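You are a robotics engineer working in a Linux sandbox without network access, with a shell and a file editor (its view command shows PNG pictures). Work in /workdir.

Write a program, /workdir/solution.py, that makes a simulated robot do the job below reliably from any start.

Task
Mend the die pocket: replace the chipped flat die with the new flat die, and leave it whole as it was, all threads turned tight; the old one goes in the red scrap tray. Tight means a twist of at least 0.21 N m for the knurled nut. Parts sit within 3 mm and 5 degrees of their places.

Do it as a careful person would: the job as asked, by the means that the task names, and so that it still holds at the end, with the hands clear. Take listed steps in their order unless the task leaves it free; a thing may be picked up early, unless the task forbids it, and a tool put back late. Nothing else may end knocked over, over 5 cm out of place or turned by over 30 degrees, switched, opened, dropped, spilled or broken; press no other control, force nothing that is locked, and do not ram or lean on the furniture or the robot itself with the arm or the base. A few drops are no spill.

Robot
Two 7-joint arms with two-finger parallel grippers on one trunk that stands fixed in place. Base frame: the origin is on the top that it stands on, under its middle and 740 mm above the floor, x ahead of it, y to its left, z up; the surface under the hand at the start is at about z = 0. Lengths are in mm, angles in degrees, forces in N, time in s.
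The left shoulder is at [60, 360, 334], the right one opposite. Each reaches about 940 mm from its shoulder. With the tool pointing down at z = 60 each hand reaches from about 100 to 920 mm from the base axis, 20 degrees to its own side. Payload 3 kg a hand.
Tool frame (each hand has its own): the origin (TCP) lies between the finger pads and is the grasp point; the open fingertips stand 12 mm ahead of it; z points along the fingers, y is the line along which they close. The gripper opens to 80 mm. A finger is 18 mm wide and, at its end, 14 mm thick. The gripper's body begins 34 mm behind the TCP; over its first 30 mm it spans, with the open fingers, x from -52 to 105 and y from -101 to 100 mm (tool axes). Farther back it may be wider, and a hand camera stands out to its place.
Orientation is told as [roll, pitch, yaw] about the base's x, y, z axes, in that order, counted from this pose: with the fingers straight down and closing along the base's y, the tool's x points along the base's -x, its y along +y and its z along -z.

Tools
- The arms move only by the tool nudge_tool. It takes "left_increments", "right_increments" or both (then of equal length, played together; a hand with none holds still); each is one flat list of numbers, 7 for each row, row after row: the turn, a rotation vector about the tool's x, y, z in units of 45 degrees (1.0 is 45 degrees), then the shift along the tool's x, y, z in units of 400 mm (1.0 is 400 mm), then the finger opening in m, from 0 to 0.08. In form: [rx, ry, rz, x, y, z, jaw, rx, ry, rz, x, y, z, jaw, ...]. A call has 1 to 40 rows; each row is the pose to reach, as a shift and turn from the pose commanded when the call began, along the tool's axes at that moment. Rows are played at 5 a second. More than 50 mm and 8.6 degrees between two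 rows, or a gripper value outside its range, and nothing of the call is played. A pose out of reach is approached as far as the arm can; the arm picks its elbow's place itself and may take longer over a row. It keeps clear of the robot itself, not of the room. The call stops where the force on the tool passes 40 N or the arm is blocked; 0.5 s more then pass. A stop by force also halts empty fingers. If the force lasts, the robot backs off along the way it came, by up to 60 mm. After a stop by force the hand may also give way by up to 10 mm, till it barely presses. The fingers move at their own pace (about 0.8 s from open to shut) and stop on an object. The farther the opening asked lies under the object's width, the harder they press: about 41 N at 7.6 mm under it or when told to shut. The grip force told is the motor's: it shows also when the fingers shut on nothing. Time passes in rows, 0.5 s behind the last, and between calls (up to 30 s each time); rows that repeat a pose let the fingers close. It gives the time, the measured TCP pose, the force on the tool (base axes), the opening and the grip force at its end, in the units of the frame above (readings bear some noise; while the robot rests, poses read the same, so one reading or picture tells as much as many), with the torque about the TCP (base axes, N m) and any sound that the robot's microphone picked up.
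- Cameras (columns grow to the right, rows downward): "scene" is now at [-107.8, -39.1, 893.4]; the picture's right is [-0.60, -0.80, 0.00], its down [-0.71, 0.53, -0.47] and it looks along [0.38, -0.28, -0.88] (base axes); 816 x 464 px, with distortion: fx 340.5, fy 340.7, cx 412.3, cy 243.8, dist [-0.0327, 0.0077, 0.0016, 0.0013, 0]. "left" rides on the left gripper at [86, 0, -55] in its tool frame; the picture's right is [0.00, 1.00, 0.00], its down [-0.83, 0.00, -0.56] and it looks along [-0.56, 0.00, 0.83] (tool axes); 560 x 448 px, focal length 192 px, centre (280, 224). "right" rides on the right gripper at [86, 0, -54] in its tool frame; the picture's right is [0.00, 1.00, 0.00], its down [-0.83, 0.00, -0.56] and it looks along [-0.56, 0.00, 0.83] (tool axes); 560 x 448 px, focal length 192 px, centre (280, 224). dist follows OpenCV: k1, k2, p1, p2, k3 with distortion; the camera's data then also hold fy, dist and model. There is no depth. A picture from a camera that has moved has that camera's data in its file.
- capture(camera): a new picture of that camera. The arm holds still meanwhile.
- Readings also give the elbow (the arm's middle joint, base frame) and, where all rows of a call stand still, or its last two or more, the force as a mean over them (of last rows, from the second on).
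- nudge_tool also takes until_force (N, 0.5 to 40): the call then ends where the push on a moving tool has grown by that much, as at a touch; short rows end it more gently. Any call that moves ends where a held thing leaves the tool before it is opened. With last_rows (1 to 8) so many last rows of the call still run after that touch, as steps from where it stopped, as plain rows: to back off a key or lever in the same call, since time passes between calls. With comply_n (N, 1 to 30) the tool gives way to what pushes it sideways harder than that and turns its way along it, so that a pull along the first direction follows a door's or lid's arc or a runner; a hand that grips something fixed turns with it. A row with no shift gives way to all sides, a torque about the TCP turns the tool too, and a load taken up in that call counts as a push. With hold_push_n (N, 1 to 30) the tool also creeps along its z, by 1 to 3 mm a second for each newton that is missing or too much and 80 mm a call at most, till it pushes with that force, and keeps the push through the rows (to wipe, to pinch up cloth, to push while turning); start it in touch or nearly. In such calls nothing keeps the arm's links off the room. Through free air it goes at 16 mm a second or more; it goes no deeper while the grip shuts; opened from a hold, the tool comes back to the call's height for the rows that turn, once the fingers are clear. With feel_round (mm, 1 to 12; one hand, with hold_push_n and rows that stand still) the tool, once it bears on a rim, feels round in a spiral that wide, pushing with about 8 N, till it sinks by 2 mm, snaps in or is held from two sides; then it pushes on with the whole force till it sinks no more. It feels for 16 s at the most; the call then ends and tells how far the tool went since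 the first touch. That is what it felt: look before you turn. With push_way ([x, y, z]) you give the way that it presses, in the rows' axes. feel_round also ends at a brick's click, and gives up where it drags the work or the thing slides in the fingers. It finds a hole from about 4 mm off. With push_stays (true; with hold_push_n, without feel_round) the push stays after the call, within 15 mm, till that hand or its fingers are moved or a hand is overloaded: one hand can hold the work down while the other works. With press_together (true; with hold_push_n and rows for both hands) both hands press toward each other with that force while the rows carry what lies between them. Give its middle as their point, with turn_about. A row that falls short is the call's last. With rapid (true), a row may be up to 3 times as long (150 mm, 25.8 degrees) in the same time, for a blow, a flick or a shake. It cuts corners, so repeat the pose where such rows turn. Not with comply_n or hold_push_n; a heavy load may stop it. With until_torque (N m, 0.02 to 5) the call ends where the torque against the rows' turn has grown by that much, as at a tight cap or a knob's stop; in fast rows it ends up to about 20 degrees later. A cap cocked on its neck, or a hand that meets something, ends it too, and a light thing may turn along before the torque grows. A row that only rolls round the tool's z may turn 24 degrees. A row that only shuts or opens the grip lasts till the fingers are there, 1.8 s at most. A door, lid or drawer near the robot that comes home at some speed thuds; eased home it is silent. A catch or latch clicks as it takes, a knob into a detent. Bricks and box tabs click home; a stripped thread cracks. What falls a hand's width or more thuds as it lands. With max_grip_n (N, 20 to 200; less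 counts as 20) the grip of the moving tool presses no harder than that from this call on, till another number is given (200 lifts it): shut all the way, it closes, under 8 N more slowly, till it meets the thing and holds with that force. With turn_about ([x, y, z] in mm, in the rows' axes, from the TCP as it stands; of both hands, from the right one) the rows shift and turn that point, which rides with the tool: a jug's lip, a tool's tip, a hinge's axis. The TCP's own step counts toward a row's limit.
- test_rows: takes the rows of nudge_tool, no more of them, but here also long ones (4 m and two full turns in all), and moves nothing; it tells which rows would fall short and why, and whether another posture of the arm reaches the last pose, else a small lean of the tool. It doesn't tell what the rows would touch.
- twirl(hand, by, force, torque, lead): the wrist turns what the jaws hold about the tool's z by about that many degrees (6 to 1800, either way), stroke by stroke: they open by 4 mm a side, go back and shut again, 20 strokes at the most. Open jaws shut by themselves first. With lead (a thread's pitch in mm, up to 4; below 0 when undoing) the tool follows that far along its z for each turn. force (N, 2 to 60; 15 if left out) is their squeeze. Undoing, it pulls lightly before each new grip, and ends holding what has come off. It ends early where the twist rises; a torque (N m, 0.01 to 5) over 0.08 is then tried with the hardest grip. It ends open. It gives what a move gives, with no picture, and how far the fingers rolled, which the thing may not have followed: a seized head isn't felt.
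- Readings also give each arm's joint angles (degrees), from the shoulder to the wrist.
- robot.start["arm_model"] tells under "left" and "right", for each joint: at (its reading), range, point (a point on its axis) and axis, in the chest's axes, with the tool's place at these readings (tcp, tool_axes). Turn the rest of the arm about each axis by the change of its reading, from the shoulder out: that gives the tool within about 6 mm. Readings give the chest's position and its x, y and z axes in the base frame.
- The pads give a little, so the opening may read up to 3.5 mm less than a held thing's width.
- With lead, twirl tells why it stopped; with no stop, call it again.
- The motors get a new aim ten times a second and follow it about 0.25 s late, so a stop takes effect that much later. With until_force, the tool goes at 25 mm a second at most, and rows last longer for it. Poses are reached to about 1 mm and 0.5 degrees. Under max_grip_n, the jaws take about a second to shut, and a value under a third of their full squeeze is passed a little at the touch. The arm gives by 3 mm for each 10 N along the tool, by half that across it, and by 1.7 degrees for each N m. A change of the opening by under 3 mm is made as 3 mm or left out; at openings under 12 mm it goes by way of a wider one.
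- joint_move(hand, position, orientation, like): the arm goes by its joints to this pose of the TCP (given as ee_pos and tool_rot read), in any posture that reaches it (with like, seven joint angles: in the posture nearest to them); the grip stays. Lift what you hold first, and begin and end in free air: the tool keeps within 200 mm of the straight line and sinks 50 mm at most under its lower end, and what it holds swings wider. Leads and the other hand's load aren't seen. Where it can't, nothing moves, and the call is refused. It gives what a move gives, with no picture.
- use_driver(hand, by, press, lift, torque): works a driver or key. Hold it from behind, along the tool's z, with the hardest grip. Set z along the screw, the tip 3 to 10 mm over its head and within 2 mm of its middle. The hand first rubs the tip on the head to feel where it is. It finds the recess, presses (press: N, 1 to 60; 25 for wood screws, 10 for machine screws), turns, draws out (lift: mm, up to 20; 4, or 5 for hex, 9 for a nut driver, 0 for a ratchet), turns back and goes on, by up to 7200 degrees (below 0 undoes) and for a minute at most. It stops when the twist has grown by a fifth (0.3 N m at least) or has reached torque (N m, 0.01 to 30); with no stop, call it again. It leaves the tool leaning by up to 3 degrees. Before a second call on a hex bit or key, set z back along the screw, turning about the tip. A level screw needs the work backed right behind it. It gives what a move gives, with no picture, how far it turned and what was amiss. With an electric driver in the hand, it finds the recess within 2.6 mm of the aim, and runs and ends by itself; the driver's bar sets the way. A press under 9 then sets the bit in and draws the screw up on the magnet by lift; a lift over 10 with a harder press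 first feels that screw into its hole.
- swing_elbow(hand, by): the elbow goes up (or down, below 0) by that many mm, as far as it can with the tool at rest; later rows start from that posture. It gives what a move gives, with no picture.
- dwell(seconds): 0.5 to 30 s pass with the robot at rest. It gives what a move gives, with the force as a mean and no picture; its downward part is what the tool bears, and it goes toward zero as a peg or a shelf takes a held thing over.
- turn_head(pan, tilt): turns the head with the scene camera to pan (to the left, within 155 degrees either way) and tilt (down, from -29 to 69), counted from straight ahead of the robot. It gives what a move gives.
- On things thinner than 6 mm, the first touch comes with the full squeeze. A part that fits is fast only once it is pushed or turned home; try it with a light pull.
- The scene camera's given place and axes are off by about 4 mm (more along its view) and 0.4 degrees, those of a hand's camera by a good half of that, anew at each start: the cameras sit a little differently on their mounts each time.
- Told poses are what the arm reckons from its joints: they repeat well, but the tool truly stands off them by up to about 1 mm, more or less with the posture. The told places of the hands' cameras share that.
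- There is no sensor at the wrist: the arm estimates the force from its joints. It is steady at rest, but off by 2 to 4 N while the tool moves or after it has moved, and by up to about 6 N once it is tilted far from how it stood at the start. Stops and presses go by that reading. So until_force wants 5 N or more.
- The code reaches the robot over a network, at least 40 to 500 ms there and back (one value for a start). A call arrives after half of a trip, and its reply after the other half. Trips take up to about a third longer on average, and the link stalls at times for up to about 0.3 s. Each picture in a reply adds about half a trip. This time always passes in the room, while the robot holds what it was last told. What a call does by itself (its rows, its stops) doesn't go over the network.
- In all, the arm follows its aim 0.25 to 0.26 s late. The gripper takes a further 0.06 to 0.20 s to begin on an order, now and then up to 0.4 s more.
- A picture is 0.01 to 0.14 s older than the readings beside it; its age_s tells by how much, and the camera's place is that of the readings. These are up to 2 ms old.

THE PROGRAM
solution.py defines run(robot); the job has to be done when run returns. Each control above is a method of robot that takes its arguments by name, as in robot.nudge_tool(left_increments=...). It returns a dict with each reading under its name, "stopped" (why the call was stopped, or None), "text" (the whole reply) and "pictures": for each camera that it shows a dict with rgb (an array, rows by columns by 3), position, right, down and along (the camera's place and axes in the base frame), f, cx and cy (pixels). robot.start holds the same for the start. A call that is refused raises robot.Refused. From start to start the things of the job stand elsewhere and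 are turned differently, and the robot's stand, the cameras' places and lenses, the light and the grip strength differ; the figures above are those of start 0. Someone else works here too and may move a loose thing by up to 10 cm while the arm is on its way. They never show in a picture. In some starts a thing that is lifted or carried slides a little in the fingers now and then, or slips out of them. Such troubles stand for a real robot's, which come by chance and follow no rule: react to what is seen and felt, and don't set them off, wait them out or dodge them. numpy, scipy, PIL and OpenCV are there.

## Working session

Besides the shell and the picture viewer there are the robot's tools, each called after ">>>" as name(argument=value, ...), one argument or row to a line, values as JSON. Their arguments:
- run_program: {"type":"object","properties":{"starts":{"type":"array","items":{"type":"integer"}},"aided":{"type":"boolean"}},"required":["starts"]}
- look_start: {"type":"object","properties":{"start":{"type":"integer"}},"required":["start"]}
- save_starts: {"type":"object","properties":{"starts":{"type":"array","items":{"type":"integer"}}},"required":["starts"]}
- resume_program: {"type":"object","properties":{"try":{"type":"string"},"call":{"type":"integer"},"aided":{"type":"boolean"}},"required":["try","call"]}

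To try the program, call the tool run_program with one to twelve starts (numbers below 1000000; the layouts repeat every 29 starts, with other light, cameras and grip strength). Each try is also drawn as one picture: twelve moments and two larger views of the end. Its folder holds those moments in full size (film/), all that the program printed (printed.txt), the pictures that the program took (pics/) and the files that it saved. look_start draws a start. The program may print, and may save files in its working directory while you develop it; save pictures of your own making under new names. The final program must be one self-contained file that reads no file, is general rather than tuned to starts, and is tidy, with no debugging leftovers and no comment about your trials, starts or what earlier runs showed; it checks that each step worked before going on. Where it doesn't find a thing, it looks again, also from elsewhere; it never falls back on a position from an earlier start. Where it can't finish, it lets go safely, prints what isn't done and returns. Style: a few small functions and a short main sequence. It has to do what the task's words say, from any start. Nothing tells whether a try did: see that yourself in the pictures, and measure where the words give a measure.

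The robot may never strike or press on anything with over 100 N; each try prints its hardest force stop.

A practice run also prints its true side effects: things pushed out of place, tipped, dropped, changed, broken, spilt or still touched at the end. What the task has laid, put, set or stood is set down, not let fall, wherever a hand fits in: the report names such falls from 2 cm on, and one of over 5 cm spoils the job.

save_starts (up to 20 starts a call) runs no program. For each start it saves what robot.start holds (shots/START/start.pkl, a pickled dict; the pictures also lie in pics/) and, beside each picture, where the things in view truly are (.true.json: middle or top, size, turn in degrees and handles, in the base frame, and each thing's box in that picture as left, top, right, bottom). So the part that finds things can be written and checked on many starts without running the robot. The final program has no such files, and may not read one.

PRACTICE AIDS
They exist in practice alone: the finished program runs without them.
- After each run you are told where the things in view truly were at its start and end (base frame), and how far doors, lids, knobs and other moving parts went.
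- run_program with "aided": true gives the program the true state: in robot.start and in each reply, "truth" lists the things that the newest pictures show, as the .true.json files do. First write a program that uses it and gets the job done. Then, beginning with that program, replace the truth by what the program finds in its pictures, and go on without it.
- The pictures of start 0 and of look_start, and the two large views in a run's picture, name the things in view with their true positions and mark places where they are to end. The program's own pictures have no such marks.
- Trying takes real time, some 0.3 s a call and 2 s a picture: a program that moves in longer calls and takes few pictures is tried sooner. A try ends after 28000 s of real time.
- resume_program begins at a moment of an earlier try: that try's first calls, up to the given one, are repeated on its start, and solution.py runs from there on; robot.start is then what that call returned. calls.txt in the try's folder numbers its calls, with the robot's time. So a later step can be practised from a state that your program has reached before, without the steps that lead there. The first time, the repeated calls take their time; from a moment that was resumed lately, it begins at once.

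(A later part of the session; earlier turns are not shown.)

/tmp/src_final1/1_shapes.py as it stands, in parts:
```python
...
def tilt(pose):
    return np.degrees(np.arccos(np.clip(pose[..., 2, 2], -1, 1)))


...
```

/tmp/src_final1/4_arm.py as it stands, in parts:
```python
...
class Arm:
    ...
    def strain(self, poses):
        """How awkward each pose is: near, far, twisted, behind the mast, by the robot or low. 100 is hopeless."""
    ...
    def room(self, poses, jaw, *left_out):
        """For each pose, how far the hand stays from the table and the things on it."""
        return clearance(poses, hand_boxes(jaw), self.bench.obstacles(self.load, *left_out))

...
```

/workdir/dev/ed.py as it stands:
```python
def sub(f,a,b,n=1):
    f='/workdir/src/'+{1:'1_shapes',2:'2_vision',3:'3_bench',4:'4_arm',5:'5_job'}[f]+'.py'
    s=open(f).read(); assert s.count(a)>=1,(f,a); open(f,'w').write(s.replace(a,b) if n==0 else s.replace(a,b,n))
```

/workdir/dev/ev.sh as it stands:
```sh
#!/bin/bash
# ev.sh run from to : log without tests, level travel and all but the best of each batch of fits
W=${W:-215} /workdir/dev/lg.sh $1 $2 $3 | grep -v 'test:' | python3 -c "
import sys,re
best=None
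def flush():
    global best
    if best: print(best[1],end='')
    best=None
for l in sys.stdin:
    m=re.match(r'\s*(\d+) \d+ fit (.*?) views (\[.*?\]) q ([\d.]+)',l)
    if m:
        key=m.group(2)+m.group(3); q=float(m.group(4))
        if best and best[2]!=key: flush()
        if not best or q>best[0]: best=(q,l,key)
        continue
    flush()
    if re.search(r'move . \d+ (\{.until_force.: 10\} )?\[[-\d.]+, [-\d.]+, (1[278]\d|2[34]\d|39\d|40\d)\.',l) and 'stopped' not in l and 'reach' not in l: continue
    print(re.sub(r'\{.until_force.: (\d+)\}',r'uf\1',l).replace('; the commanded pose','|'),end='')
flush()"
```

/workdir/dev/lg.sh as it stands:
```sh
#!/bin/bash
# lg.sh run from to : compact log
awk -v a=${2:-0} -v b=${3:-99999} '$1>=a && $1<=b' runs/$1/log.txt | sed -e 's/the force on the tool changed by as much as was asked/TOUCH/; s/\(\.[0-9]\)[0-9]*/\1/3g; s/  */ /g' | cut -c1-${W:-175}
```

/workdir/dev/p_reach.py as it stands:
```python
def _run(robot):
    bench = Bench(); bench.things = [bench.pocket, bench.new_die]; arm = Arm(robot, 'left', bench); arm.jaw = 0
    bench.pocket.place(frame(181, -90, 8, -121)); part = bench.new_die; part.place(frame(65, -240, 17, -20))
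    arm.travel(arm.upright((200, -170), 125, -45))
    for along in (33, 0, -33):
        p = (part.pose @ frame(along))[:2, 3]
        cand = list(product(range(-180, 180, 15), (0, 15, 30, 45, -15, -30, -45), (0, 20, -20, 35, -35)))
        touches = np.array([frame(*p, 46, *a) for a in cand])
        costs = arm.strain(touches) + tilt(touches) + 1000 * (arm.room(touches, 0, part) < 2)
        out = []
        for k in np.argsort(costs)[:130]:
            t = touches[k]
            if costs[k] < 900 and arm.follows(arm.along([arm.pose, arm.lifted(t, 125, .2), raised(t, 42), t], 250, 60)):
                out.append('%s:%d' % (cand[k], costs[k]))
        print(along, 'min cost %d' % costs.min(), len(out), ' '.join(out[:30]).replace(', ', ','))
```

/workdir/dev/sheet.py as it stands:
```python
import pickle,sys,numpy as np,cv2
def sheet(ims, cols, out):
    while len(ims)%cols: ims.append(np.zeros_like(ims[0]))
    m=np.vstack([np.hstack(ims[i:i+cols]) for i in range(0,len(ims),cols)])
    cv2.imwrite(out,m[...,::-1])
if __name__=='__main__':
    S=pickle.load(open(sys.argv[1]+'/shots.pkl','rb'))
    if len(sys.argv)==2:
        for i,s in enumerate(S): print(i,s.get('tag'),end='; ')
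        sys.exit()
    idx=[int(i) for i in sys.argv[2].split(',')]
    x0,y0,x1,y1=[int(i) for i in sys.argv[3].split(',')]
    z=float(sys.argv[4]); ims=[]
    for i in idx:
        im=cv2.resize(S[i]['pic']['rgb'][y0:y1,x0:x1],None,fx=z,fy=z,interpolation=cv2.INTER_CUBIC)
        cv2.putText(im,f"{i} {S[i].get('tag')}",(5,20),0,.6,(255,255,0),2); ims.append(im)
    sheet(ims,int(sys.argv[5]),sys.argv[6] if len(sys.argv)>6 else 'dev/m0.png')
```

>>> resume_program(
  try="057_start289",
  call=362,
  aided=true,
)

```text
start 289: the program ran to its end; ended at 739 s after 392 calls; force stops 0; side effects: none; picture: runs/061_start289/film.png
truly, at the start (base frame, mm): die pocket middle [181.0, -90.0, 37.0], turned -121.0 degrees; flat die middle [65.0, -240.0, 17.0], turned -20.0 degrees; die clamp middle [212.0, -70.0, 56.0], turned -121.0 degrees; die clamp middle [178.0, -127.0, 56.0], turned -121.0 degrees; knurled nut middle [211.0, -70.0, 70.0], turned -121.0 degrees; knurled nut middle [178.0, -127.0, 70.0], turned -121.0 degrees; chipped flat die middle [175.0, -87.0, 33.0], turned -121.0 degrees; red scrap tray top [300.0, 130.0, 4.0], turned -90.0 degrees; leaflet middle [543.0, -13.0, 133.0], turned -95.0 degrees; leaflet middle [841.0, -120.0, 133.0], turned 90.0 degrees; job card middle [820.0, -560.0, 0.0], turned 77.0 degrees; scrap tray middle [300.0, 130.0, 15.0], turned -90.0 degrees; job card middle [560.0, 320.0, 0.0], turned -103.0 degrees
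truly, at the end (base frame, mm): die pocket middle [181.0, -90.0, 37.0], turned -120.0 degrees; flat die middle [65.0, -240.0, 17.0], turned -20.0 degrees; die clamp middle [189.0, 61.0, 6.0], turned -150.0 degrees; leaflet middle [543.0, -13.0, 133.0], turned -95.0 degrees
[132] 33 min cost 162 0 
[262] 0 min cost 143 3 (-75,-30,-35):180 (-105,-30,35):195 (-120,-30,35):199
[392] -33 min cost 101 17 (-75,-30,-20):118 (-90,-30,0):118 (-90,-30,-20):124 (-105,-30,0):130 (-45,-15,-35):141 (-120,-30,20):143 (-105,-45,0):165 (-45,-30,-35):169 (-105,-15,20):169 (-105,-30,20):169 (150,15,35):190 (-30,-15,-35):190 (-90,-30,20):214 (-135,-30,35):222 (45,45,-20):223 (-120,-15,35):235 (60,45,0):245
calls 392 views 0 tests 391 clock 552 wall 360 cpu 2
```

```bash
cd /workdir && python3 - <<'E'
import sys
sys.path.insert(0,'dev')
from ed import sub
sub(5,"""        costs = arm.strain(touches) + tilt(touches) + 1000 * (arm.room(touches, 0, part) < 2)
        touches = list(filter(self.can_reach, touches[np.argsort(costs)[:min(np.sum(costs < 160), 40)]]))
""","""        snagged, arm.snags = arm.snags, []      # in a corner, no touch can be spared
        costs = arm.strain(touches) + tilt(touches) + 1000 * (arm.room(touches, 0, part) < 2)
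        touches = list(filter(self.can_reach, touches[np.argsort(costs)[:min(np.sum(costs < 160), 40)]]))
        if snagged:
            self.random.shuffle(touches)
""")
E
grep -E "^ *[0-9]+ +[0-9]+ (PRINT|DRAG|FIND|PUT|LIFT|APPROACH|UNSCREW|SCREW_ON|OVERVIEW)" runs/057_start7017/log.txt | cut -c1-100 | awk '$1>100' | sed -e 's/  */ /g' | awk '{printf "%s; ", substr($0,1,48)} END {print ""}' | fold -w 4000 | head -3
```

```text
 238 408 FIND scrap tray (306.8 130.6 13.0 | -85;  259 447 UNSCREW nut;  260 447 APPROACH nut (211.3 -69.4 77.0 | 144.0 ;  300 544 LIFT nut 28;  303 548 PUT nut Goal(host=None, seats=[]);  313 562 UNSCREW nut;  314 562 APPROACH nut (177.8 -125.8 77.0 | 132.0;  355 653 LIFT nut 28;  358 657 PUT nut Goal(host=None, seats=[]);  370 674 APPROACH clamp (212.6 -69.3 63.7 | -30.;  378 683 LIFT clamp 26.4;  381 688 PUT clamp Goal(host=None, seats=[]);  394 702 APPROACH clamp (178.8 -126.1 63.7 | -30;  402 711 LIFT clamp 26.4;  405 715 PUT clamp Goal(host=None, seats=[]);  418 732 APPROACH chipped die (174.8 -85.7 46.0 ;  426 746 LIFT chipped die 20.0;  429 750 PUT chipped die scrap tray;  441 764 DRAG new die;  566 796 PRINT Trying again: the hand does not g;  570 799 FIND new die (58.4 -218.6 125.5 | -87.5;  602 828 OVERVIEW;  711 1045 DRAG new die;  834 1080 PRINT Trying again: stopped in row 5 (;  838 1082 FIND new die (43.1 -223.7 124.9 | -89.;  859 1101 DRAG new die;  990 1160 FIND new die (133.1 -228.3 88.7 | -89.; 1023 1182 OVERVIEW; 1197 1519 DRAG new die; 1278 1555 FIND new die (302.2 -331.1 85.8 | -134; 1297 1573 APPROACH new die (258.8 -304.9 30.0 | ; 1304 1583 LIFT new die 20.0; 1307 1587 PUT new die die pocket; 1326 1610 APPROACH clamp (339.3 -30.7 13.7 | -60; 1333 1626 LIFT clamp 26.4; 1336 1630 PUT clamp die pocket; 1351 1645 APPROACH clamp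 (209.2 -67.8 63.7 | -28; 1359 1654 LIFT clamp 26.4; 1362 1658 PUT clamp die pocket; 1375 1699 PRINT Trying again: the clamp does not; 1377 1701 PUT clamp die pocket; 1390 1714 APPROACH clamp (341.5 -32.0 13.7 | -60; 1397 1724 PRINT Trying again: the clamp is not b; 1402 1728 FIND clamp (342.0 -31.8 55.4 | -60.0 -; 1421 1745 APPROACH clamp (344.9 -37.7 13.7 | 120; 1428 1756 LIFT clamp 26.400000000000006; 1431 1760 PUT clamp die pocket; 1446 1774 APPROACH clamp (398.2 360.2 13.7 | -0.; 1455 1792 LIFT clamp 26.4; 1458 1796 PUT clamp die pocket; 1471 1828 SCREW_ON nut; 1473 1828 APPROACH nut (309.8 -240.4 15.0 | -102; 1481 1843 LIFT nut 27.8; 1484 1847 PUT nut die pocket; 1495 1858 APPROACH nut (210.5 -68.3 84.5 | -56.0; 1542 1984 SCREW_ON nut; 1544 1984 APPROACH nut (310.4 -149.5 15.0 | -173; 1552 2001 LIFT nut 27.800000000000008; 1555 2005 PUT nut die pocket; 1571 2026 APPROACH nut (176.9 -124.3 84.5 | -68.; 1619 2149 FIND die pocket (179.6 -85.9 8.0 | -12; 1636 2165 PRINT The die pocket is mended.; 
```

```bash
cd /workdir && W=170 dev/ev.sh 057_start7017 0 259 | grep -E "fit|FIND|OVERV" | cut -c1-150 | head -30; echo; W=170 dev/ev.sh 057_start7017 1297 1445 | sed -e "s/ F \[\([^]]*\)\] Mz.* gap/ F \1 gap/; s/ J [-0-9 ]*/ /" | grep -E "fit|PRINT|uf6|hold_push|PUT|APPR" | cut -c1-170 | head -60
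```

```text
 0 0 OVERVIEW
 8 17 FIND die pocket (179.3 -86.2 8.0 | 55.8 0.0 0.0)
 26 50 fit die pocket views [1, 2, 3, 4] q 0.81 (180.4 -89.6 8.0 | -120.8 0.0 0.0) moved [ 1.1 -3.4 0. ] ERR [-0.6 0.4 -0. ] yaw 0.2 tilt 0 mount [-0.
 26 50 FIND new die (67.8 -243.2 17.0 | 161.4 0.0 0.0)
 43 66 fit new die views [5, 6, 7, 8] q 0.75 (450.1 -199.0 45.0 | -98.0 90.0 180.0) moved [12.3 -1.4 0. ] ERR [385.1 41. 28. ] yaw -78.0 tilt 0 
 60 98 fit new die views [9, 10, 11, 12] q 0.74 (157.0 132.9 84.0 | -58.2 -16.9 9.4) moved [-0.6 3. -4.6] ERR [ 92. 372.9 67. ] yaw -38.2 tilt 0 
 60 98 OVERVIEW
 85 155 fit new die views [13, 14, 15, 16] q 0.83 (102.4 -339.2 17.0 | 115.2 -0.0 -180.0) moved [-8.6 -6.6 0. ] ERR [ 37.4 -99.2 0. ] yaw 135.2 tilt 0
 106 186 fit new die views [17, 18, 19, 20] q 0.55 (42.5 -632.6 52.6 | -32.3 9.3 1.6) moved [ 7.8 -2.2 -0.6] ERR [ -22.5 -392.6 35.6] yaw -12.3 tilt 0
 122 214 fit new die views [21, 22, 23, 24] q 0.71 (64.0 -239.2 17.0 | 157.8 -0.0 180.0) moved [-3.8 4. 0. ] ERR [-1. 0.8 0. ] yaw 177.8 tilt 0 
 142 240 fit new die views [25, 26, 27, 28] q 0.58 (449.9 -199.4 45.0 | -96.5 90.0 180.0) moved [12.2 -2.6 0. ] ERR [384.9 40.6 28. ] yaw -76.5 tilt 0
 158 268 fit new die views [29, 30, 31, 32] q 0.81 (63.1 -240.3 17.0 | 161.3 -0.0 180.0) moved [-4.7 2.9 0. ] ERR [-1.9 -0.3 0. ] yaw -178.7 tilt 0 
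 181 310 fit new die views [33, 34, 35, 36] q 0.92 (59.6 -264.6 17.0 | 160.1 -0.0 180.0) moved [ -8.2 -21.4 0. ] ERR [ -5.4 -24.6 0. ] yaw -179.9 tilt
 200 342 fit new die views [37, 38, 39, 40] q 0.90 (-56.1 23.4 17.0 | -123.7 -0.0 -180.0) moved [ 9.1 -2. 0. ] ERR [-121.1 263.4 0. ] yaw -103.7 tilt 
 221 378 fit new die views [41, 42, 43, 44] q 0.58 (64.8 -241.2 17.3 | 159.9 0.1 -177.7) moved [-3. 2. 0.3] ERR [-0.2 -1.2 0.3] yaw 179.9 tilt 0 
 238 408 fit new die views [45, 46, 47, 48] q 0.86 (64.8 -240.5 17.0 | 162.5 -0.0 180.0) moved [-3. 2.7 0. ] ERR [-0.2 -0.5 0. ] yaw -177.5 tilt 0 
 238 408 FIND scrap tray (306.8 130.6 13.0 | -85.9 0.0 0.0)
 254 435 fit scrap tray views [49, 50, 51, 52] q 0.83 (299.1 130.6 13.0 | -89.8 0.0 0.0) moved [-7.6 0. 0. ] ERR [-0.9 0.6 0. ] yaw 0.2 tilt 0 

1297 1573 APPROACH new die (258.8 -304.9 30.0 | -24.5 0.0 -0.0) 36.0
1301 1580 fit new die views [151] q 0.69 (258.5 -304.8 17.0 | -24.4 0.0 0.0) moved [-0.3 0.1 0. ] ERR [-1.5 1.2 0. ] yaw 0.6 tilt 0 
1304 1583 fit new die views [152] q 0.63 (258.6 -304.7 17.0 | -24.3 0.0 0.0) moved [0.1 0.1 0. ] ERR [-1.4 1.3 -0. ] yaw 0.7 tilt 0 
1307 1587 fit new die views [153] q 0.51 (260.4 -305.2 58.3 | -24.4 -1.1 -0.1) moved [ 1.5 -0.2 -0.7] ERR [ 0.4 0.8 -0.7] yaw 0.6 tilt 0 hold (1.7 0.4 -13.1 | 0.1 -1.4 0.
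1307 1587 PUT new die die pocket
1313 1595 fit new die views [154] q 0.76 (175.7 -84.7 75.7 | -120.7 0.9 0.2) moved [0.4 1.3 1.1] ERR [-0.3 0.3 1.7] yaw 0.3 tilt 1 hold (0.3 0.1 -12.0 | 0.1 -0.6 0.2)
1313 1595 fit die pocket views [154] q 0.79 (180.7 -89.5 8.0 | -120.1 0.0 0.0) moved [-0.6 -0.3 0. ] ERR [-0.3 0.5 0. ] yaw -0.1 tilt 0 
1315 1599 move l 8 uf6 [175.5, -85.8, 46.5] [-0.2, 0.5, -120.5] F 0.4, 1.8, -4.2 gap 20.0 46.4 stopped in row 6 (left hand
1316 1599 fit new die views [155] q 0.87 (174.8 -86.8 33.7 | -120.2 -0.7 -0.1) moved [-0.7 -0.8 -0.8] ERR [-1.2 0.2 0.7] yaw 0.8 tilt 0 hold (1.4 -0.1 -12.7 | 0.3 -1.2 0.
1319 1602 fit die pocket views [156] q 0.88 (180.9 -89.4 8.0 | -120.1 0.0 0.0) moved [0.2 0.1 0. ] ERR [-0.1 0.6 -0. ] yaw -0.1 tilt 0 
1319 1602 fit new die views [156] q 0.78 (175.6 -86.2 33.0 | -120.0 0.0 0.0) moved [ 0.5 -0.2 0. ] ERR [-0.4 0.8 -0. ] yaw 1.0 tilt 0 
1326 1610 APPROACH clamp (339.3 -30.7 13.7 | -60.1 0.0 -0.0) 42.4
1330 1622 fit clamp views [157] q 0.92 (338.6 -30.1 6.0 | -60.2 0.0 -0.0) moved [-0.7 0.6 0. ] ERR [-0.4 0.9 0. ] yaw -0.2 tilt 0 
1333 1626 fit clamp views [158] q 0.85 (339.1 -31.0 6.0 | -60.6 0.0 0.0) moved [ 0.5 -0.8 0. ] ERR [0.1 0. 0. ] yaw -0.6 tilt 0 
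1336 1630 fit clamp views [159] q 0.90 (339.6 -31.1 48.3 | -60.5 -0.8 0.0) moved [ 0.2 -0.4 -0.2] ERR [ 0.6 -1.1 0.3] yaw -0.5 tilt 0 hold (2.0 -0.0 -7.6 | -0.0 -0.6 -0.1
1336 1630 PUT clamp die pocket
1342 1635 fit clamp views [160] q 0.78 (212.9 -69.3 98.2 | -30.2 0.2 0.0) moved [-0. 0. -0.1] ERR [ 0.9 -0.3 -0.8] yaw -0.2 tilt 1 hold (2.0 0.0 -7.7 | 0.0 -0.3 -0.1)
1342 1635 fit die pocket views [160] q 0.81 (180.3 -88.8 8.0 | -120.0 0.0 0.0) moved [-0.7 0.6 0. ] ERR [-0.7 1.2 -0. ] yaw 0.0 tilt 0 
1344 1638 move l 8 uf6 [209.8, -67.7, 87.5] [0.2, 0.2, -29.9] F -0.5, 0.1, -2.1 gap 25.5 47.1 stopped in row 1 (left hand)
1345 1638 fit clamp views [161] q 0.80 (212.0 -68.9 79.6 | -29.9 -0.4 0.1) moved [ 0.5 -0.3 -0.2] ERR [ 1. 0.1 -0.4] yaw -0.9 tilt 0 hold (2.5 0.0 -7.9 | 0.0 -0.6 -0.1)
1346 1642 move l 3 {'hold_push_n': 8, 'push_way': [-0.003490651415223732, -0.003490630148980777, 0.9], 'feel_round': 3} [212.0, -69.5, 63.5] [0.2, -0.1, -29.7] F [-0.4, 0
1349 1645 fit die pocket views [162] q 0.70 (180.6 -88.6 8.0 | -120.1 0.0 0.0) moved [0.3 0.2 0. ] ERR [-0.4 1.4 -0. ] yaw -0.1 tilt 0 
1349 1645 fit clamp views [162] q 0.58 (209.2 -67.8 56.0 | -28.7 0.0 0.0) moved [-2.8 0.7 0. ] ERR [-2.8 3.2 -0. ] yaw 0.3 tilt 0 
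1351 1645 APPROACH clamp (209.2 -67.8 63.7 | -28.7 0.0 0.0) 42.4
1356 1650 fit die pocket views [163] q 0.79 (180.2 -88.8 8.0 | -120.0 0.0 0.0) moved [-0.3 -0.2 0. ] ERR [-0.8 1.2 -0. ] yaw 0.0 tilt 0 
1356 1650 fit clamp views [163] q 0.62 (206.3 -66.6 56.0 | -29.0 0.0 0.0) moved [-2.5 1.3 0. ] ERR [-5.7 4.4 -0. ] yaw 0.0 tilt 0 
1359 1654 fit clamp views [164] q 0.53 (204.2 -65.5 56.0 | -29.7 0.0 0.0) moved [-2.1 1.1 0. ] ERR [-7.8 5.5 -0. ] yaw -0.7 tilt 0 
1362 1658 fit clamp views [165] q 0.25 (204.7 -65.0 97.3 | -29.7 -1.7 0.0) moved [-0.5 0.3 -0.3] ERR [-8.3 5. 0.3] yaw -0.7 tilt 0 hold (-2.8 -0.0 -7.7 | -0.5 -1.4 -0.1)
1362 1658 PUT clamp die pocket
1368 1662 fit clamp views [166] q 0.27 (211.4 -68.3 97.6 | -29.7 -1.6 0.0) moved [-0.4 0.2 -0.4] ERR [-8.6 5.7 0.6] yaw -0.7 tilt 0 hold (-2.7 -0.0 -7.8 | -0.5 -1.4 -0.1)
1368 1662 fit die pocket views [166] q 0.73 (181.4 -89.7 8.0 | -119.9 0.0 0.0) moved [ 1.2 -0.9 0. ] ERR [ 0.4 0.3 -0. ] yaw 0.1 tilt 0 
1370 1665 move l 8 uf6 [214.9, -70.9, 87.6] [0.1, -0.2, -29.6] F 0.4, 1.3, 0.0 gap 25.8 47.4 stopped in row 1 (left hand): 
1371 1665 fit clamp views [167] q 0.27 (212.7 -69.7 79.7 | -30.1 -1.7 0.0) moved [-0.2 0.1 -0.5] ERR [-8.3 5.3 -0.3] yaw -0.1 tilt 0 hold (-2.5 -0.0 -7.9 | -0.5 -1.5 -0.1
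1372 1682 move l 3 {'hold_push_n': 8, 'push_way': [0.003490651415223732, -0.0017453177327606353, 0.9], 'feel_round': 3} [215.5, -73.4, 87.7] [-0.1, -0.5, -29.2] F [3.5, 0
1373 1682 fit clamp views [168] q 0.32 (213.3 -72.2 79.9 | -29.7 -2.0 -0.2) moved [-0.3 0.1 -0.4] ERR [-8.7 5.8 -0.1] yaw -0.7 tilt 0 hold (-2.6 -0.0 -7.8 | -0.5 -1.5 -0.
1374 1699 move l 3 {'hold_push_n': 8, 'push_way': [0.008726535498373936, 0.001745261909142121, 0.9], 'feel_round': 3} [218.1, -73.6, 87.8] [0.0, -0.4, -30.5] F [-0.3, 2.1
1375 1699 fit clamp views [169] q 0.25 (215.9 -72.3 79.9 | -31.0 -1.8 -0.1) moved [-0.3 0.1 -0.5] ERR [-8.1 5.7 -0.1] yaw -1.0 tilt 0 hold (-2.6 -0.0 -7.8 | -0.5 -1.4 -0.
1375 1699 PRINT Trying again: the clamp does not go down into its place.
1377 1701 PUT clamp die pocket
1383 1707 fit clamp views [170] q 0.27 (340.7 -29.8 47.5 | -60.3 -1.3 0.1) moved [-0.2 0.3 -0.4] ERR [-5.3 9.2 -0.5] yaw -0.3 tilt 0 hold (-2.7 0.0 -7.8 | -0.5 -1.4 -0.1)
1385 1712 move l 8 uf6 [341.4, -31.7, 13.7] [0.1, -0.1, -60.0] F -1.1, -2.0, 3.8 gap 25.8 47.2 
1388 1714 fit clamp views [171] q 0.52 (341.5 -32.0 6.0 | -60.1 0.0 -0.0) moved [ 1.5 -2. 0. ] ERR [-3.5 6. 0. ] yaw -0.1 tilt 0 
1390 1714 APPROACH clamp (341.5 -32.0 13.7 | -60.1 0.0 0.0) 42.4
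1394 1720 fit clamp views [172] q 0.55 (341.5 -31.5 6.0 | -59.9 0.0 0.0) moved [0.1 0.5 0. ] ERR [-3.5 6.5 0. ] yaw 0.1 tilt 0 
1397 1724 fit clamp views [173] q 0.34 (339.6 -28.3 6.0 | -60.0 0.0 -0.0) moved [-1.9 3.2 0. ] ERR [-5.4 9.7 0. ] yaw -0.0 tilt 0 
1397 1724 PRINT Trying again: the clamp is not between the fingers.
1402 1728 fit clamp views [174] q 0.49 (341.5 -31.8 6.0 | -60.3 0.0 -0.0) moved [-0. -0.3 0. ] ERR [-3.5 6.2 0. ] yaw -0.3 tilt 0 
1419 1745 fit clamp views [175, 176, 177, 178] q 0.96 (344.9 -37.7 6.0 | -60.0 0.0 0.0) moved [ 3.4 -6.2 0. ] ERR [-0.1 0.3 0. ] yaw 0.0 tilt 0 
1421 1745 APPROACH clamp (344.9 -37.7 13.7 | 120.0 0.0 0.0) 42.4
1425 1752 fit clamp views [179] q 0.92 (344.9 -37.5 6.0 | -60.0 0.0 -0.0) moved [-0. 0.2 0. ] ERR [-0.1 0.5 0. ] yaw 0.0 tilt 0 
1428 1756 fit clamp views [180] q 0.79 (344.3 -37.1 6.0 | -59.6 0.0 0.0) moved [-0.6 0.4 0. ] ERR [-0.7 0.9 0. ] yaw 0.4 tilt 0 
1431 1760 fit clamp views [181] q 0.93 (344.3 -36.7 45.9 | -59.7 -3.1 0.0) moved [ 0. -0. -2.] ERR [-0.7 1.3 0.9] yaw 0.3 tilt 4 hold (0.6 -0.0 -8.9 | -179.4 -3.2 0.0)
1431 1760 PUT clamp die pocket
1437 1765 fit clamp views [182] q 0.88 (211.2 -68.9 96.7 | -29.7 -0.3 0.1) moved [-1.2 0.7 -1.1] ERR [-1.8 2.1 -0.3] yaw 0.3 tilt 1 hold (1.9 -0.0 -10.1 | -179.4 -3.3 0.0
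1437 1765 fit die pocket views [182] q 0.90 (180.8 -89.4 8.0 | -119.7 0.0 0.0) moved [-0.7 0.3 0. ] ERR [-0.2 0.6 -0. ] yaw 0.3 tilt 0 
1439 1768 move l 8 uf6 [213.6, -70.3, 88.5] [0.2, -3.5, 149.6] F 0.0, 0.4, -0.8 gap 25.8 46.8 stopped in row 1 (left h
1440 1768 fit clamp views [183] q 0.90 (211.4 -69.0 78.5 | -29.7 0.5 -0.2) moved [-0. 0.1 -0.1] ERR [-2.6 2. -0.5] yaw 0.3 tilt 1 hold (2.0 -0.1 -10.1 | -179.4 -3.0 -0.0)
1441 1772 move l 3 {'hold_push_n': 8, 'push_way': [0.06104853953485685, -0.0034841406466953467, 0.9], 'feel_round': 3} [212.6, -69.8, 65.7] [0.0, -3.6, 149.7] F [0.1, -0.
1444 1774 fit die pocket views [184] q 0.83 (181.1 -89.2 8.0 | -119.7 0.0 0.0) moved [0.4 0.2 0. ] ERR [ 0.1 0.8 -0. ] yaw 0.3 tilt 0 
1444 1774 fit clamp views [184] q 0.89 (212.0 -69.4 56.0 | -30.6 0.0 0.0) moved [-0.4 -0.6 0. ] ERR [-0. 0.6 -0. ] yaw -0.6 tilt 0 
```

```bash
cd /workdir && cat dev/show.py; cat src/2_vision.py
```

```text
# show.py RUN thing_index views... : overlay the believed pose of a thing
import sys; sys.path.insert(0,'/workdir/dev')
from tv import *
run='/workdir/runs/'+sys.argv[1]; k=int(sys.argv[2]); D=load_views(run); ims=[]
zoom=float(os.environ.get('Z',1))
for n in map(int,sys.argv[3:]):
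    d=D[n]; v=rview(d); B=rbench(d); th=B.things[k]
    T=th.pose
    if os.environ.get('NEXT'): T=D[n+1]['things'][k]
    items=[(th,T)] if T is not None else []
    if zoom>1:
        c=v.project(T[None,:3,3])[0]; w,h=int(280/zoom),int(224/zoom); x0=int(np.clip(c[0]-w,0,560-2*w)); y0=int(np.clip(c[1]-h,0,448-2*h))
        ims.append(overlay(v,items,B.around(th),(x0,y0,x0+2*w,y0+2*h),zoom,str(n)))
    else: ims.append(overlay(v,items,B.around(th),z=1,text=str(n)))
ims=[cv2.resize(i,(560,448)) for i in ims]
while len(ims)%2 and len(ims)>1: ims.append(0*ims[0])
im=np.vstack([np.hstack(ims[i:i+2]) for i in range(0,len(ims),2)])
cv2.imwrite('/workdir/dev/m0.png',im[...,::-1])
# ---------------------------------------------------------------- seeing

def classify(rgb):
    """Each pixel's colour class, white-balanced on the wooden table."""
    image = cv2.GaussianBlur(np.float32(rgb), (0, 0), .7) + 4
    tint, wood_tint = np.log(image[..., ::2] / image[..., 1:2]), np.array([.21, -.33])
    off = np.linalg.norm(tint - wood_tint, axis=2)
    wood = np.median(image[off <= max(.17, off.min())], axis=0)
    red, blue = np.moveaxis(tint - np.log(wood[::2] / wood[1]) + wood_tint, 2, 0)
    tests = [blue - red > .22, (red > .45) & (blue > -.4), blue < -.62, red - blue > .3, image[..., 1] > .62 * wood[1]]
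    return np.uint8(np.select(tests, [BLUE, RED, YELLOW, WOOD, GREY], DARK))


def read(image, pixels):
    """The image's values at sub-pixel places; zero outside it."""
    places = np.float32(pixels).reshape(-1, pixels.shape[-2], 2)
    return cv2.remap(image, places, None, cv2.INTER_LINEAR).reshape(pixels.shape[:-1] + image.shape[2:])


def told_pose(picture):
    pose = frame(*picture['position'])
    pose[:3, :3] = Rotation.from_matrix(np.c_[picture['right'], picture['down'], picture['along']]).as_matrix()
    return pose


class View:
    """A picture and the place it was taken from."""

    def __init__(self, picture, pose, hand=None, jaw=None):
        rgb, self.pose = picture['rgb'], pose
        self.focal, self.centre = picture['f'], np.array([picture['cx'], picture['cy']]) - .5
        if 'dist' in picture:
            lens = np.array([[self.focal, 0, self.centre[0]], [0, self.focal, self.centre[1]], [0, 0, 1]])
            rgb = cv2.undistort(rgb, lens, np.array(picture['dist'], float))
        self.tones = cv2.GaussianBlur(16 * np.sqrt(np.float32(rgb) + 10), (0, 0), .7)
        self.colours = classify(rgb)
        self.open = np.ones(rgb.shape[:2], np.uint8)
        if hand is not None:        # the gripper's body and fingers hide a part of the picture
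            self.open[-58:] = 0
            for box in hand_boxes(jaw)[:4]:
                self.open[self.shadow(placed(hand @ box.pose, CORNERS * box.half), 2)] = 0

    def project(self, points, mount=np.eye(4)):
        seen = placed(np.linalg.inv(self.pose @ mount), points)
        return np.clip(seen[..., :2] / np.maximum(seen[..., 2:], 1) * self.focal + self.centre, -5000, 5000)

    def unproject(self, pixels, heights):
        rays = np.c_[(pixels - self.centre) / self.focal, np.ones(len(pixels))] @ self.pose[:3, :3].T
        return self.pose[:3, 3] + rays * ((heights - self.pose[2, 3]) / np.minimum(rays[:, 2], -.01))[:, None]

    def shadow(self, points, margin=0):
        """The pixels that the hull of these points covers."""
        mask, hull = np.zeros_like(self.open), cv2.convexHull(np.int32(self.project(points).round()))
        cv2.fillConvexPoly(mask, hull, 1)
        if margin:
            cv2.polylines(mask, [hull], True, 1, 2 * margin)
        return mask > 0

    def expected(self, solids):
        """For each pixel, the colours that these boxes may give it."""
        colours = np.zeros_like(self.open)
        for pose, half, colour in solids:
            colours[self.shadow(placed(pose, CORNERS * half), 2)] |= colour
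        return colours

    def face(self, pose, thing, shape):
        """The middle of the thing's top face at two pixels to the mm, or None if it is turned away."""
        eye = relative(pose, self.pose)[:3, 3]
        if eye[2] - thing.half[2] < .25 * np.linalg.norm(eye):
            return None
        y, x = (np.indices(shape) - (np.array(shape)[:, None, None] - 1) / 2) / 2
        points = placed(pose, np.dstack([x, y, 0 * x + thing.half[2] + .8]))
        return read(self.tones, self.project(points))[..., 1].copy()


def blocked(points, eye, solids):
    """For each box and point, whether the box stands between the point and the eye."""
    back = np.linalg.inv([pose for pose, _, _ in solids])
    half = np.array([half for _, half, _ in solids])[:, None] - .2
    start = placed(back, points)
    ray = placed(back, eye[None]) - start + 1e-9
    a, b = (-half - start) / ray, (half - start) / ray
    return np.minimum(a, b).max(axis=2).clip(0) < np.maximum(a, b).min(axis=2).clip(None, 1)


def match_edges(view, thing, pose, others, mount, reach):
    """The thing's visible edge points, each with its normal in the picture and the nearest real edge."""
    points, eye = placed(pose, thing.edges[:, 0]), (view.pose @ mount)[:3, 3]
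    faces = thing.edges[:, 1:] @ pose[:3, :3].T
    facing = np.einsum('nfk,nk->nf', faces, eye - points) > 0
    hidden = blocked(points, eye, boxes(pose, thing.solids) + others)
    hidden[thing.owners, np.arange(len(points))] = False
    pixels = view.project(points, mount)
    seen = facing.any(1) & (thing.creases | ~facing.all(1)) & ~hidden.any(0) & (read(view.open, pixels) > 0)
    along = view.project(points + .1 * np.cross(faces[:, 0], faces[:, 1]), mount) - pixels
    normals = along[:, ::-1] * (1, -1) / (np.linalg.norm(along, axis=1, keepdims=True) + 1e-9)
    steps = np.arange(-reach - .75, reach + .8, .25)
    profile = read(view.tones, pixels[:, None] + steps[:, None] * normals[:, None])
    slope, steps = np.linalg.norm(profile[:, 4:] - profile[:, :-4], axis=2), steps[3:-3]
    peaks = (slope[:, 1:-1] >= slope[:, :-2]) & (slope[:, 1:-1] > slope[:, 2:])
    strength = slope[:, 1:-1] * peaks * np.exp(-.5 * (steps / reach) ** 2)
    found = pixels + steps[strength.argmax(1), None] * normals
    weight = np.clip(strength.max(1) / 25, 0, 1) * (strength.max(1) > 6)
    return thing.edges[seen, 0], normals[seen], found[seen], weight[seen]


Fit = namedtuple('Fit', 'quality pose mount')


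def refine(thing, views, others, guess, give, axes=np.eye(3), mount_give=(0,) * 6):
    """Fit the thing's edges to the pictures. give says how far the guess may be off along and about axes."""
    give, state = np.r_[give, mount_give], np.zeros(12)

    def unpack(state):
        return nudged(guess, (state * give)[:6], axes), nudged(np.eye(4), (state * give)[6:])

    def misses(state):
        pose, mount = unpack(state)
        return np.concatenate([((view.project(placed(pose, points), mount) - found) * normals).sum(1)
                               for view, (points, normals, found, _) in zip(views, matches)])

    for reach in (20, 14, 10, 7, 5, 4, 3, 2, 1.5)[0 if give[0] > 5 else 3:]:
        matches = [match_edges(view, thing, unpack(state)[0], others, unpack(state)[1], reach) for view in views]
        strength = np.concatenate([match[3] for match in matches])
        if len(strength) < 15:
            return Fit(0, guess, np.eye(4))
        miss = misses(state)
        slopes = np.array([misses(state + .01 * step) - miss for step in np.eye(12)]).T / .01
        for _ in range(4):
            weight = 80 * len(views) / len(miss) * strength / (1 + (3 * miss / reach) ** 2)
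            step = np.linalg.solve(slopes.T * weight @ slopes + np.eye(12), slopes.T * weight @ miss + state)
            state, miss = state - step, miss - slopes @ step
    pose, mount = unpack(state)
    return Fit(np.mean((strength > 0) & (abs(miss) < 1)) * colour_match(thing, views, others, pose), pose, mount)


def colour_match(thing, views, others, pose):
    """The share of the thing's outline that has its colours. A half is enough, and sides may mirror the table."""
    corners, right, wrong, unsure = placed(pose, CORNERS * thing.half * .85), 0, 0, 0
    upper = corners[corners[:, 2].argsort()[4:]]
    for view in views:
        area, top = (view.shadow(points) & (view.open > 0) for points in (corners, upper))
        own = view.colours & thing.colours > 0
        odd = area & ~own & (view.colours & view.expected(others) & (METAL | YELLOW) == 0)
        mirrored = odd & ~top & (view.colours == WOOD) & (thing.colours & GREY > 0)
        right, wrong, unsure = right + np.sum(area & own), wrong + np.sum(odd & ~mirrored), unsure + mirrored.sum() / 5
    return min(1, (2 * right + unsure) / max(right + wrong + unsure, 1))


FACE_POINTS = np.array([[np.roll([1, (2 * n + 1) / 34 - 1, (2 * (21 * n % 34) + 1) / 34 - 1], k)
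                         for n in range(34)] for k in range(3)])


def covered(view, image, poses, half):
    """For each pose and each of the three faces that a box shows, the image summed over it, in square mm."""
    eye = placed(np.linalg.inv(poses), view.pose[None, :3, 3])[:, 0]
    areas = abs(eye) / np.linalg.norm(eye, axis=1, keepdims=True) * 4 * half.prod() / half
    points = (FACE_POINTS * (half * np.sign(eye))[:, None, None]).reshape(len(poses), -1, 3)
    return read(image, view.project(placed(poses, points))).reshape(len(poses), 3, 34, -1).mean(2) * areas[..., None]


def bulky(mask, radius):
    """The parts of the mask that are wide enough for a disc of this radius."""
    core = cv2.distanceTransform(np.uint8(mask), cv2.DIST_L2, 3) > radius
    return cv2.distanceTransform(np.uint8(~core), cv2.DIST_L2, 3) < 1.2 * radius


def search(thing, views, others, on_table, lying):
    """Three poses, the best first, that cover patches of the thing's colours which no other thing accounts for.

    The thing is taken to be lying on the table, or else to lean anyhow.
    """
    random, inner, outer, seeds, taken = np.random.default_rng(0), [], [], [], []
    for view in views:
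        odd = (view.colours & (view.expected(others) | WOOD) == 0) & (view.open > 0)
        own = odd & (view.colours & thing.colours > 0)
        bare = ~own & (view.colours & (WOOD | BLUE | RED) > 0) & (view.open > 0)
        own &= ~bulky(odd, 1.5 * thing.half[1:].sum() * view.focal / view.pose[2, 3])
        inner.append(np.float32(np.dstack([1. * own + odd - .1 * bare, -.9 * bare])))
        outer.append(np.float32(odd))
        chance = own.ravel() + 1e-9
        picks = random.choice(len(chance), 4000 // len(views), p=chance / chance.sum())
        poses = nudged(np.array(RESTS)[random.integers(3 if thing.loose else 1, size=len(picks))],
                       np.outer(random.uniform(0, 360, len(picks)), (0, 0, 0, 0, 0, 1)))
        heights = thing.depth(poses) + (0 if lying else random.uniform(0, 70, len(picks)))
        poses[:, :3, 3] = view.unproject(np.c_[picks % own.shape[1], picks // own.shape[1]], heights)
        seeds.append(poses)
    for _ in range(3):
        poses, give = np.vstack(seeds), np.array((1, 1, 0, 0, 0, 2) if lying else (1, 1, 1, 2, 2, 2))
        for spread in (7, 6, 5, 4, 3, 2, 1.5, 1, .7, .5):
            within = sum(covered(view, image, poses, thing.half) for view, image in zip(views, inner))
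            around = sum(covered(view, image, poses, thing.half + 9) for view, image in zip(views, outer))
            scores = (within[..., 0] + within[..., 1] * poses[:, 2, :3] ** 2 - around[..., 0]).sum(1)   # sides mirror
            middles = poses[:, :3, 3]
            barred = [np.linalg.norm(middles - place, axis=1) < 2 * thing.half[0] for place in taken]
            scores[np.any([middles[:, 2] < thing.depth(poses) - 2, ~on_table(middles), *barred], axis=0)] = -np.inf
            best = poses[np.argsort(-scores)[:40]]
            poses = np.vstack([best, nudged(np.repeat(best, 25, 0), random.normal(size=(1000, 6)) * give * spread)])
        taken.append(best[0, :3, 3])
        yield best[0]


def dark_lines(picture, line):
    dark = cv2.morphologyEx(picture, cv2.MORPH_BLACKHAT, np.ones((4 * line + 1,) * 2, np.uint8))
    return dark - cv2.GaussianBlur(dark, (0, 0), line)


def shows_mark(thing, views, pose):
    """1 if the thing's mark is seen where this pose puts it, -1 if it is missing there, 0 if that cannot be seen."""
    if thing.mark is None:
        return 0
    picture, line, least = thing.mark
    faces = [view.face(pose @ twin, thing, np.add(picture.shape, (8, 16))) for view in views for twin in thing.twins]
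    matches = [cv2.matchTemplate(dark_lines(face, line), dark_lines(picture, line), cv2.TM_CCOEFF_NORMED).max()
               for face in faces if face is not None]
    return np.sign(max(matches, default=least) - least)
```

```bash
cd /workdir && cat dev/tv.py | head -50; ls runs/057_start7017/pics | grep -E "^(13[3-6]|04[0-9])" | grep png | tr '\n' ' '; Z=3 python3 dev/show.py 057_start7017 4 162 163 164 165
```

```text
import sys,glob,pickle,json,time,os
sys.path.insert(0,'/workdir/dev')
from sheet import sheet
exec(''.join(open(f).read() for f in sorted(glob.glob('/workdir/src/*.py'))))
np.set_printoptions(suppress=True,precision=2,linewidth=200)
def true_pose(t):
    n=t['name']; c=list(t['centre'])
    if n=='die pocket': c[2]=8
    if n=='knurled nut': c[2]+=3*np.cos(np.radians(t['tilt']))
    return frame(*c,yaw=t['yaw']+(90 if n=='die clamp' else 0),roll=t['tilt'])
KIND={'die pocket':POCKET,'flat die':NEW_DIE,'chipped flat die':OLD_DIE,'die clamp':CLAMP,'knurled nut':NUT,'scrap tray':TRAY}
TH={k:Thing(k,v) for k,v in KIND.items()}
def yaw_of(T): return np.degrees(np.arctan2(T[1,0],T[0,0]))
def hview(s,mount=np.eye(4)):
    H=frame(*s['p']); H[:3,:3]=s['R']@np.diag([-1.,1,-1])
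    v=View(s['pic'],H@CAMERA@mount,H,s.get('gap',80)); v.hand=H; v.rgb=s['pic']['rgb']; return v
def overlay(v,items,others=[],box=(0,0,560,448),z=1.5,text=''):
    x0,y0,x1,y1=box; rgb=v.rgb.copy()
    rgb[cv2.morphologyEx(v.open,cv2.MORPH_GRADIENT,np.ones((2,2),np.uint8))>0]=(0,255,255)
    im=cv2.resize(rgb[y0:y1,x0:x1],None,fx=z,fy=z,interpolation=cv2.INTER_CUBIC)
    for th,T in items:
        P,n,f,w=match_edges(v,th,T,others,np.eye(4),1.5)
        for u,g in zip(v.project(placed(T,P)),w):
            cv2.circle(im,tuple(np.int32(((u+.5-[x0,y0])*z-.5)*16)),16,(0,255,0) if g else (255,0,255),-1,cv2.LINE_AA,4)
    cv2.putText(im,text,(5,18),0,.55,(255,255,0),2)
    return im
def load_views(run):
    out={}
    with open(f'{run}/views.pkl','rb') as f:
        while True:
            try: d=pickle.load(f)
            except EOFError: break
            d['run']=run; out[d['n']]=d
    return out
def rview(d,mount=None):
    pic=dict(d['pic']); fs=sorted(glob.glob(f"{d['run']}/pics/*_left.png")+glob.glob(f"{d['run']}/pics/*_right.png"))
    fs=sorted([f for f in fs if not os.path.basename(f).startswith('000')],key=lambda f:int(os.path.basename(f).split('_')[0]))
    pic['rgb']=cv2.imread(fs[d['n']-1])[...,::-1].copy()
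    v=View(pic,d['hand']@(d['camera'] if mount is None else CAMERA@mount),d['hand'],d['gap']); v.hand=d['hand']; v.rgb=pic['rgb']; return v
def rbench(d):
    B=Bench()
    for th,T in zip(B.things,d['things']): th.host=None; th.offset=T
    B.new_die.mark=d['mark'] and Mark(*d['mark']); B.ends=d['ends']; B.spots=d.get('spots')
    B.fixtures+=[Box(frame(end,lane,0,pitch=26)@frame(100,0,150),np.array((100,25,150))) for end,lane in zip(B.ends,B.lanes)]
    return B
class FakeRobot:
    Refused=ValueError
    def __init__(s):
        s.start=pickle.load(open('/workdir/shots/0/start.pkl','rb'))
    def test_rows(s,**k): return {'text':'every row is in reach'}
040_left.png 046_left.png 1334_left.png 1339_left.png 1343_left.png 1347_left.png 134_left.png 1352_left.png 1358_left.png 1361_left.png 1364_left.png 
```

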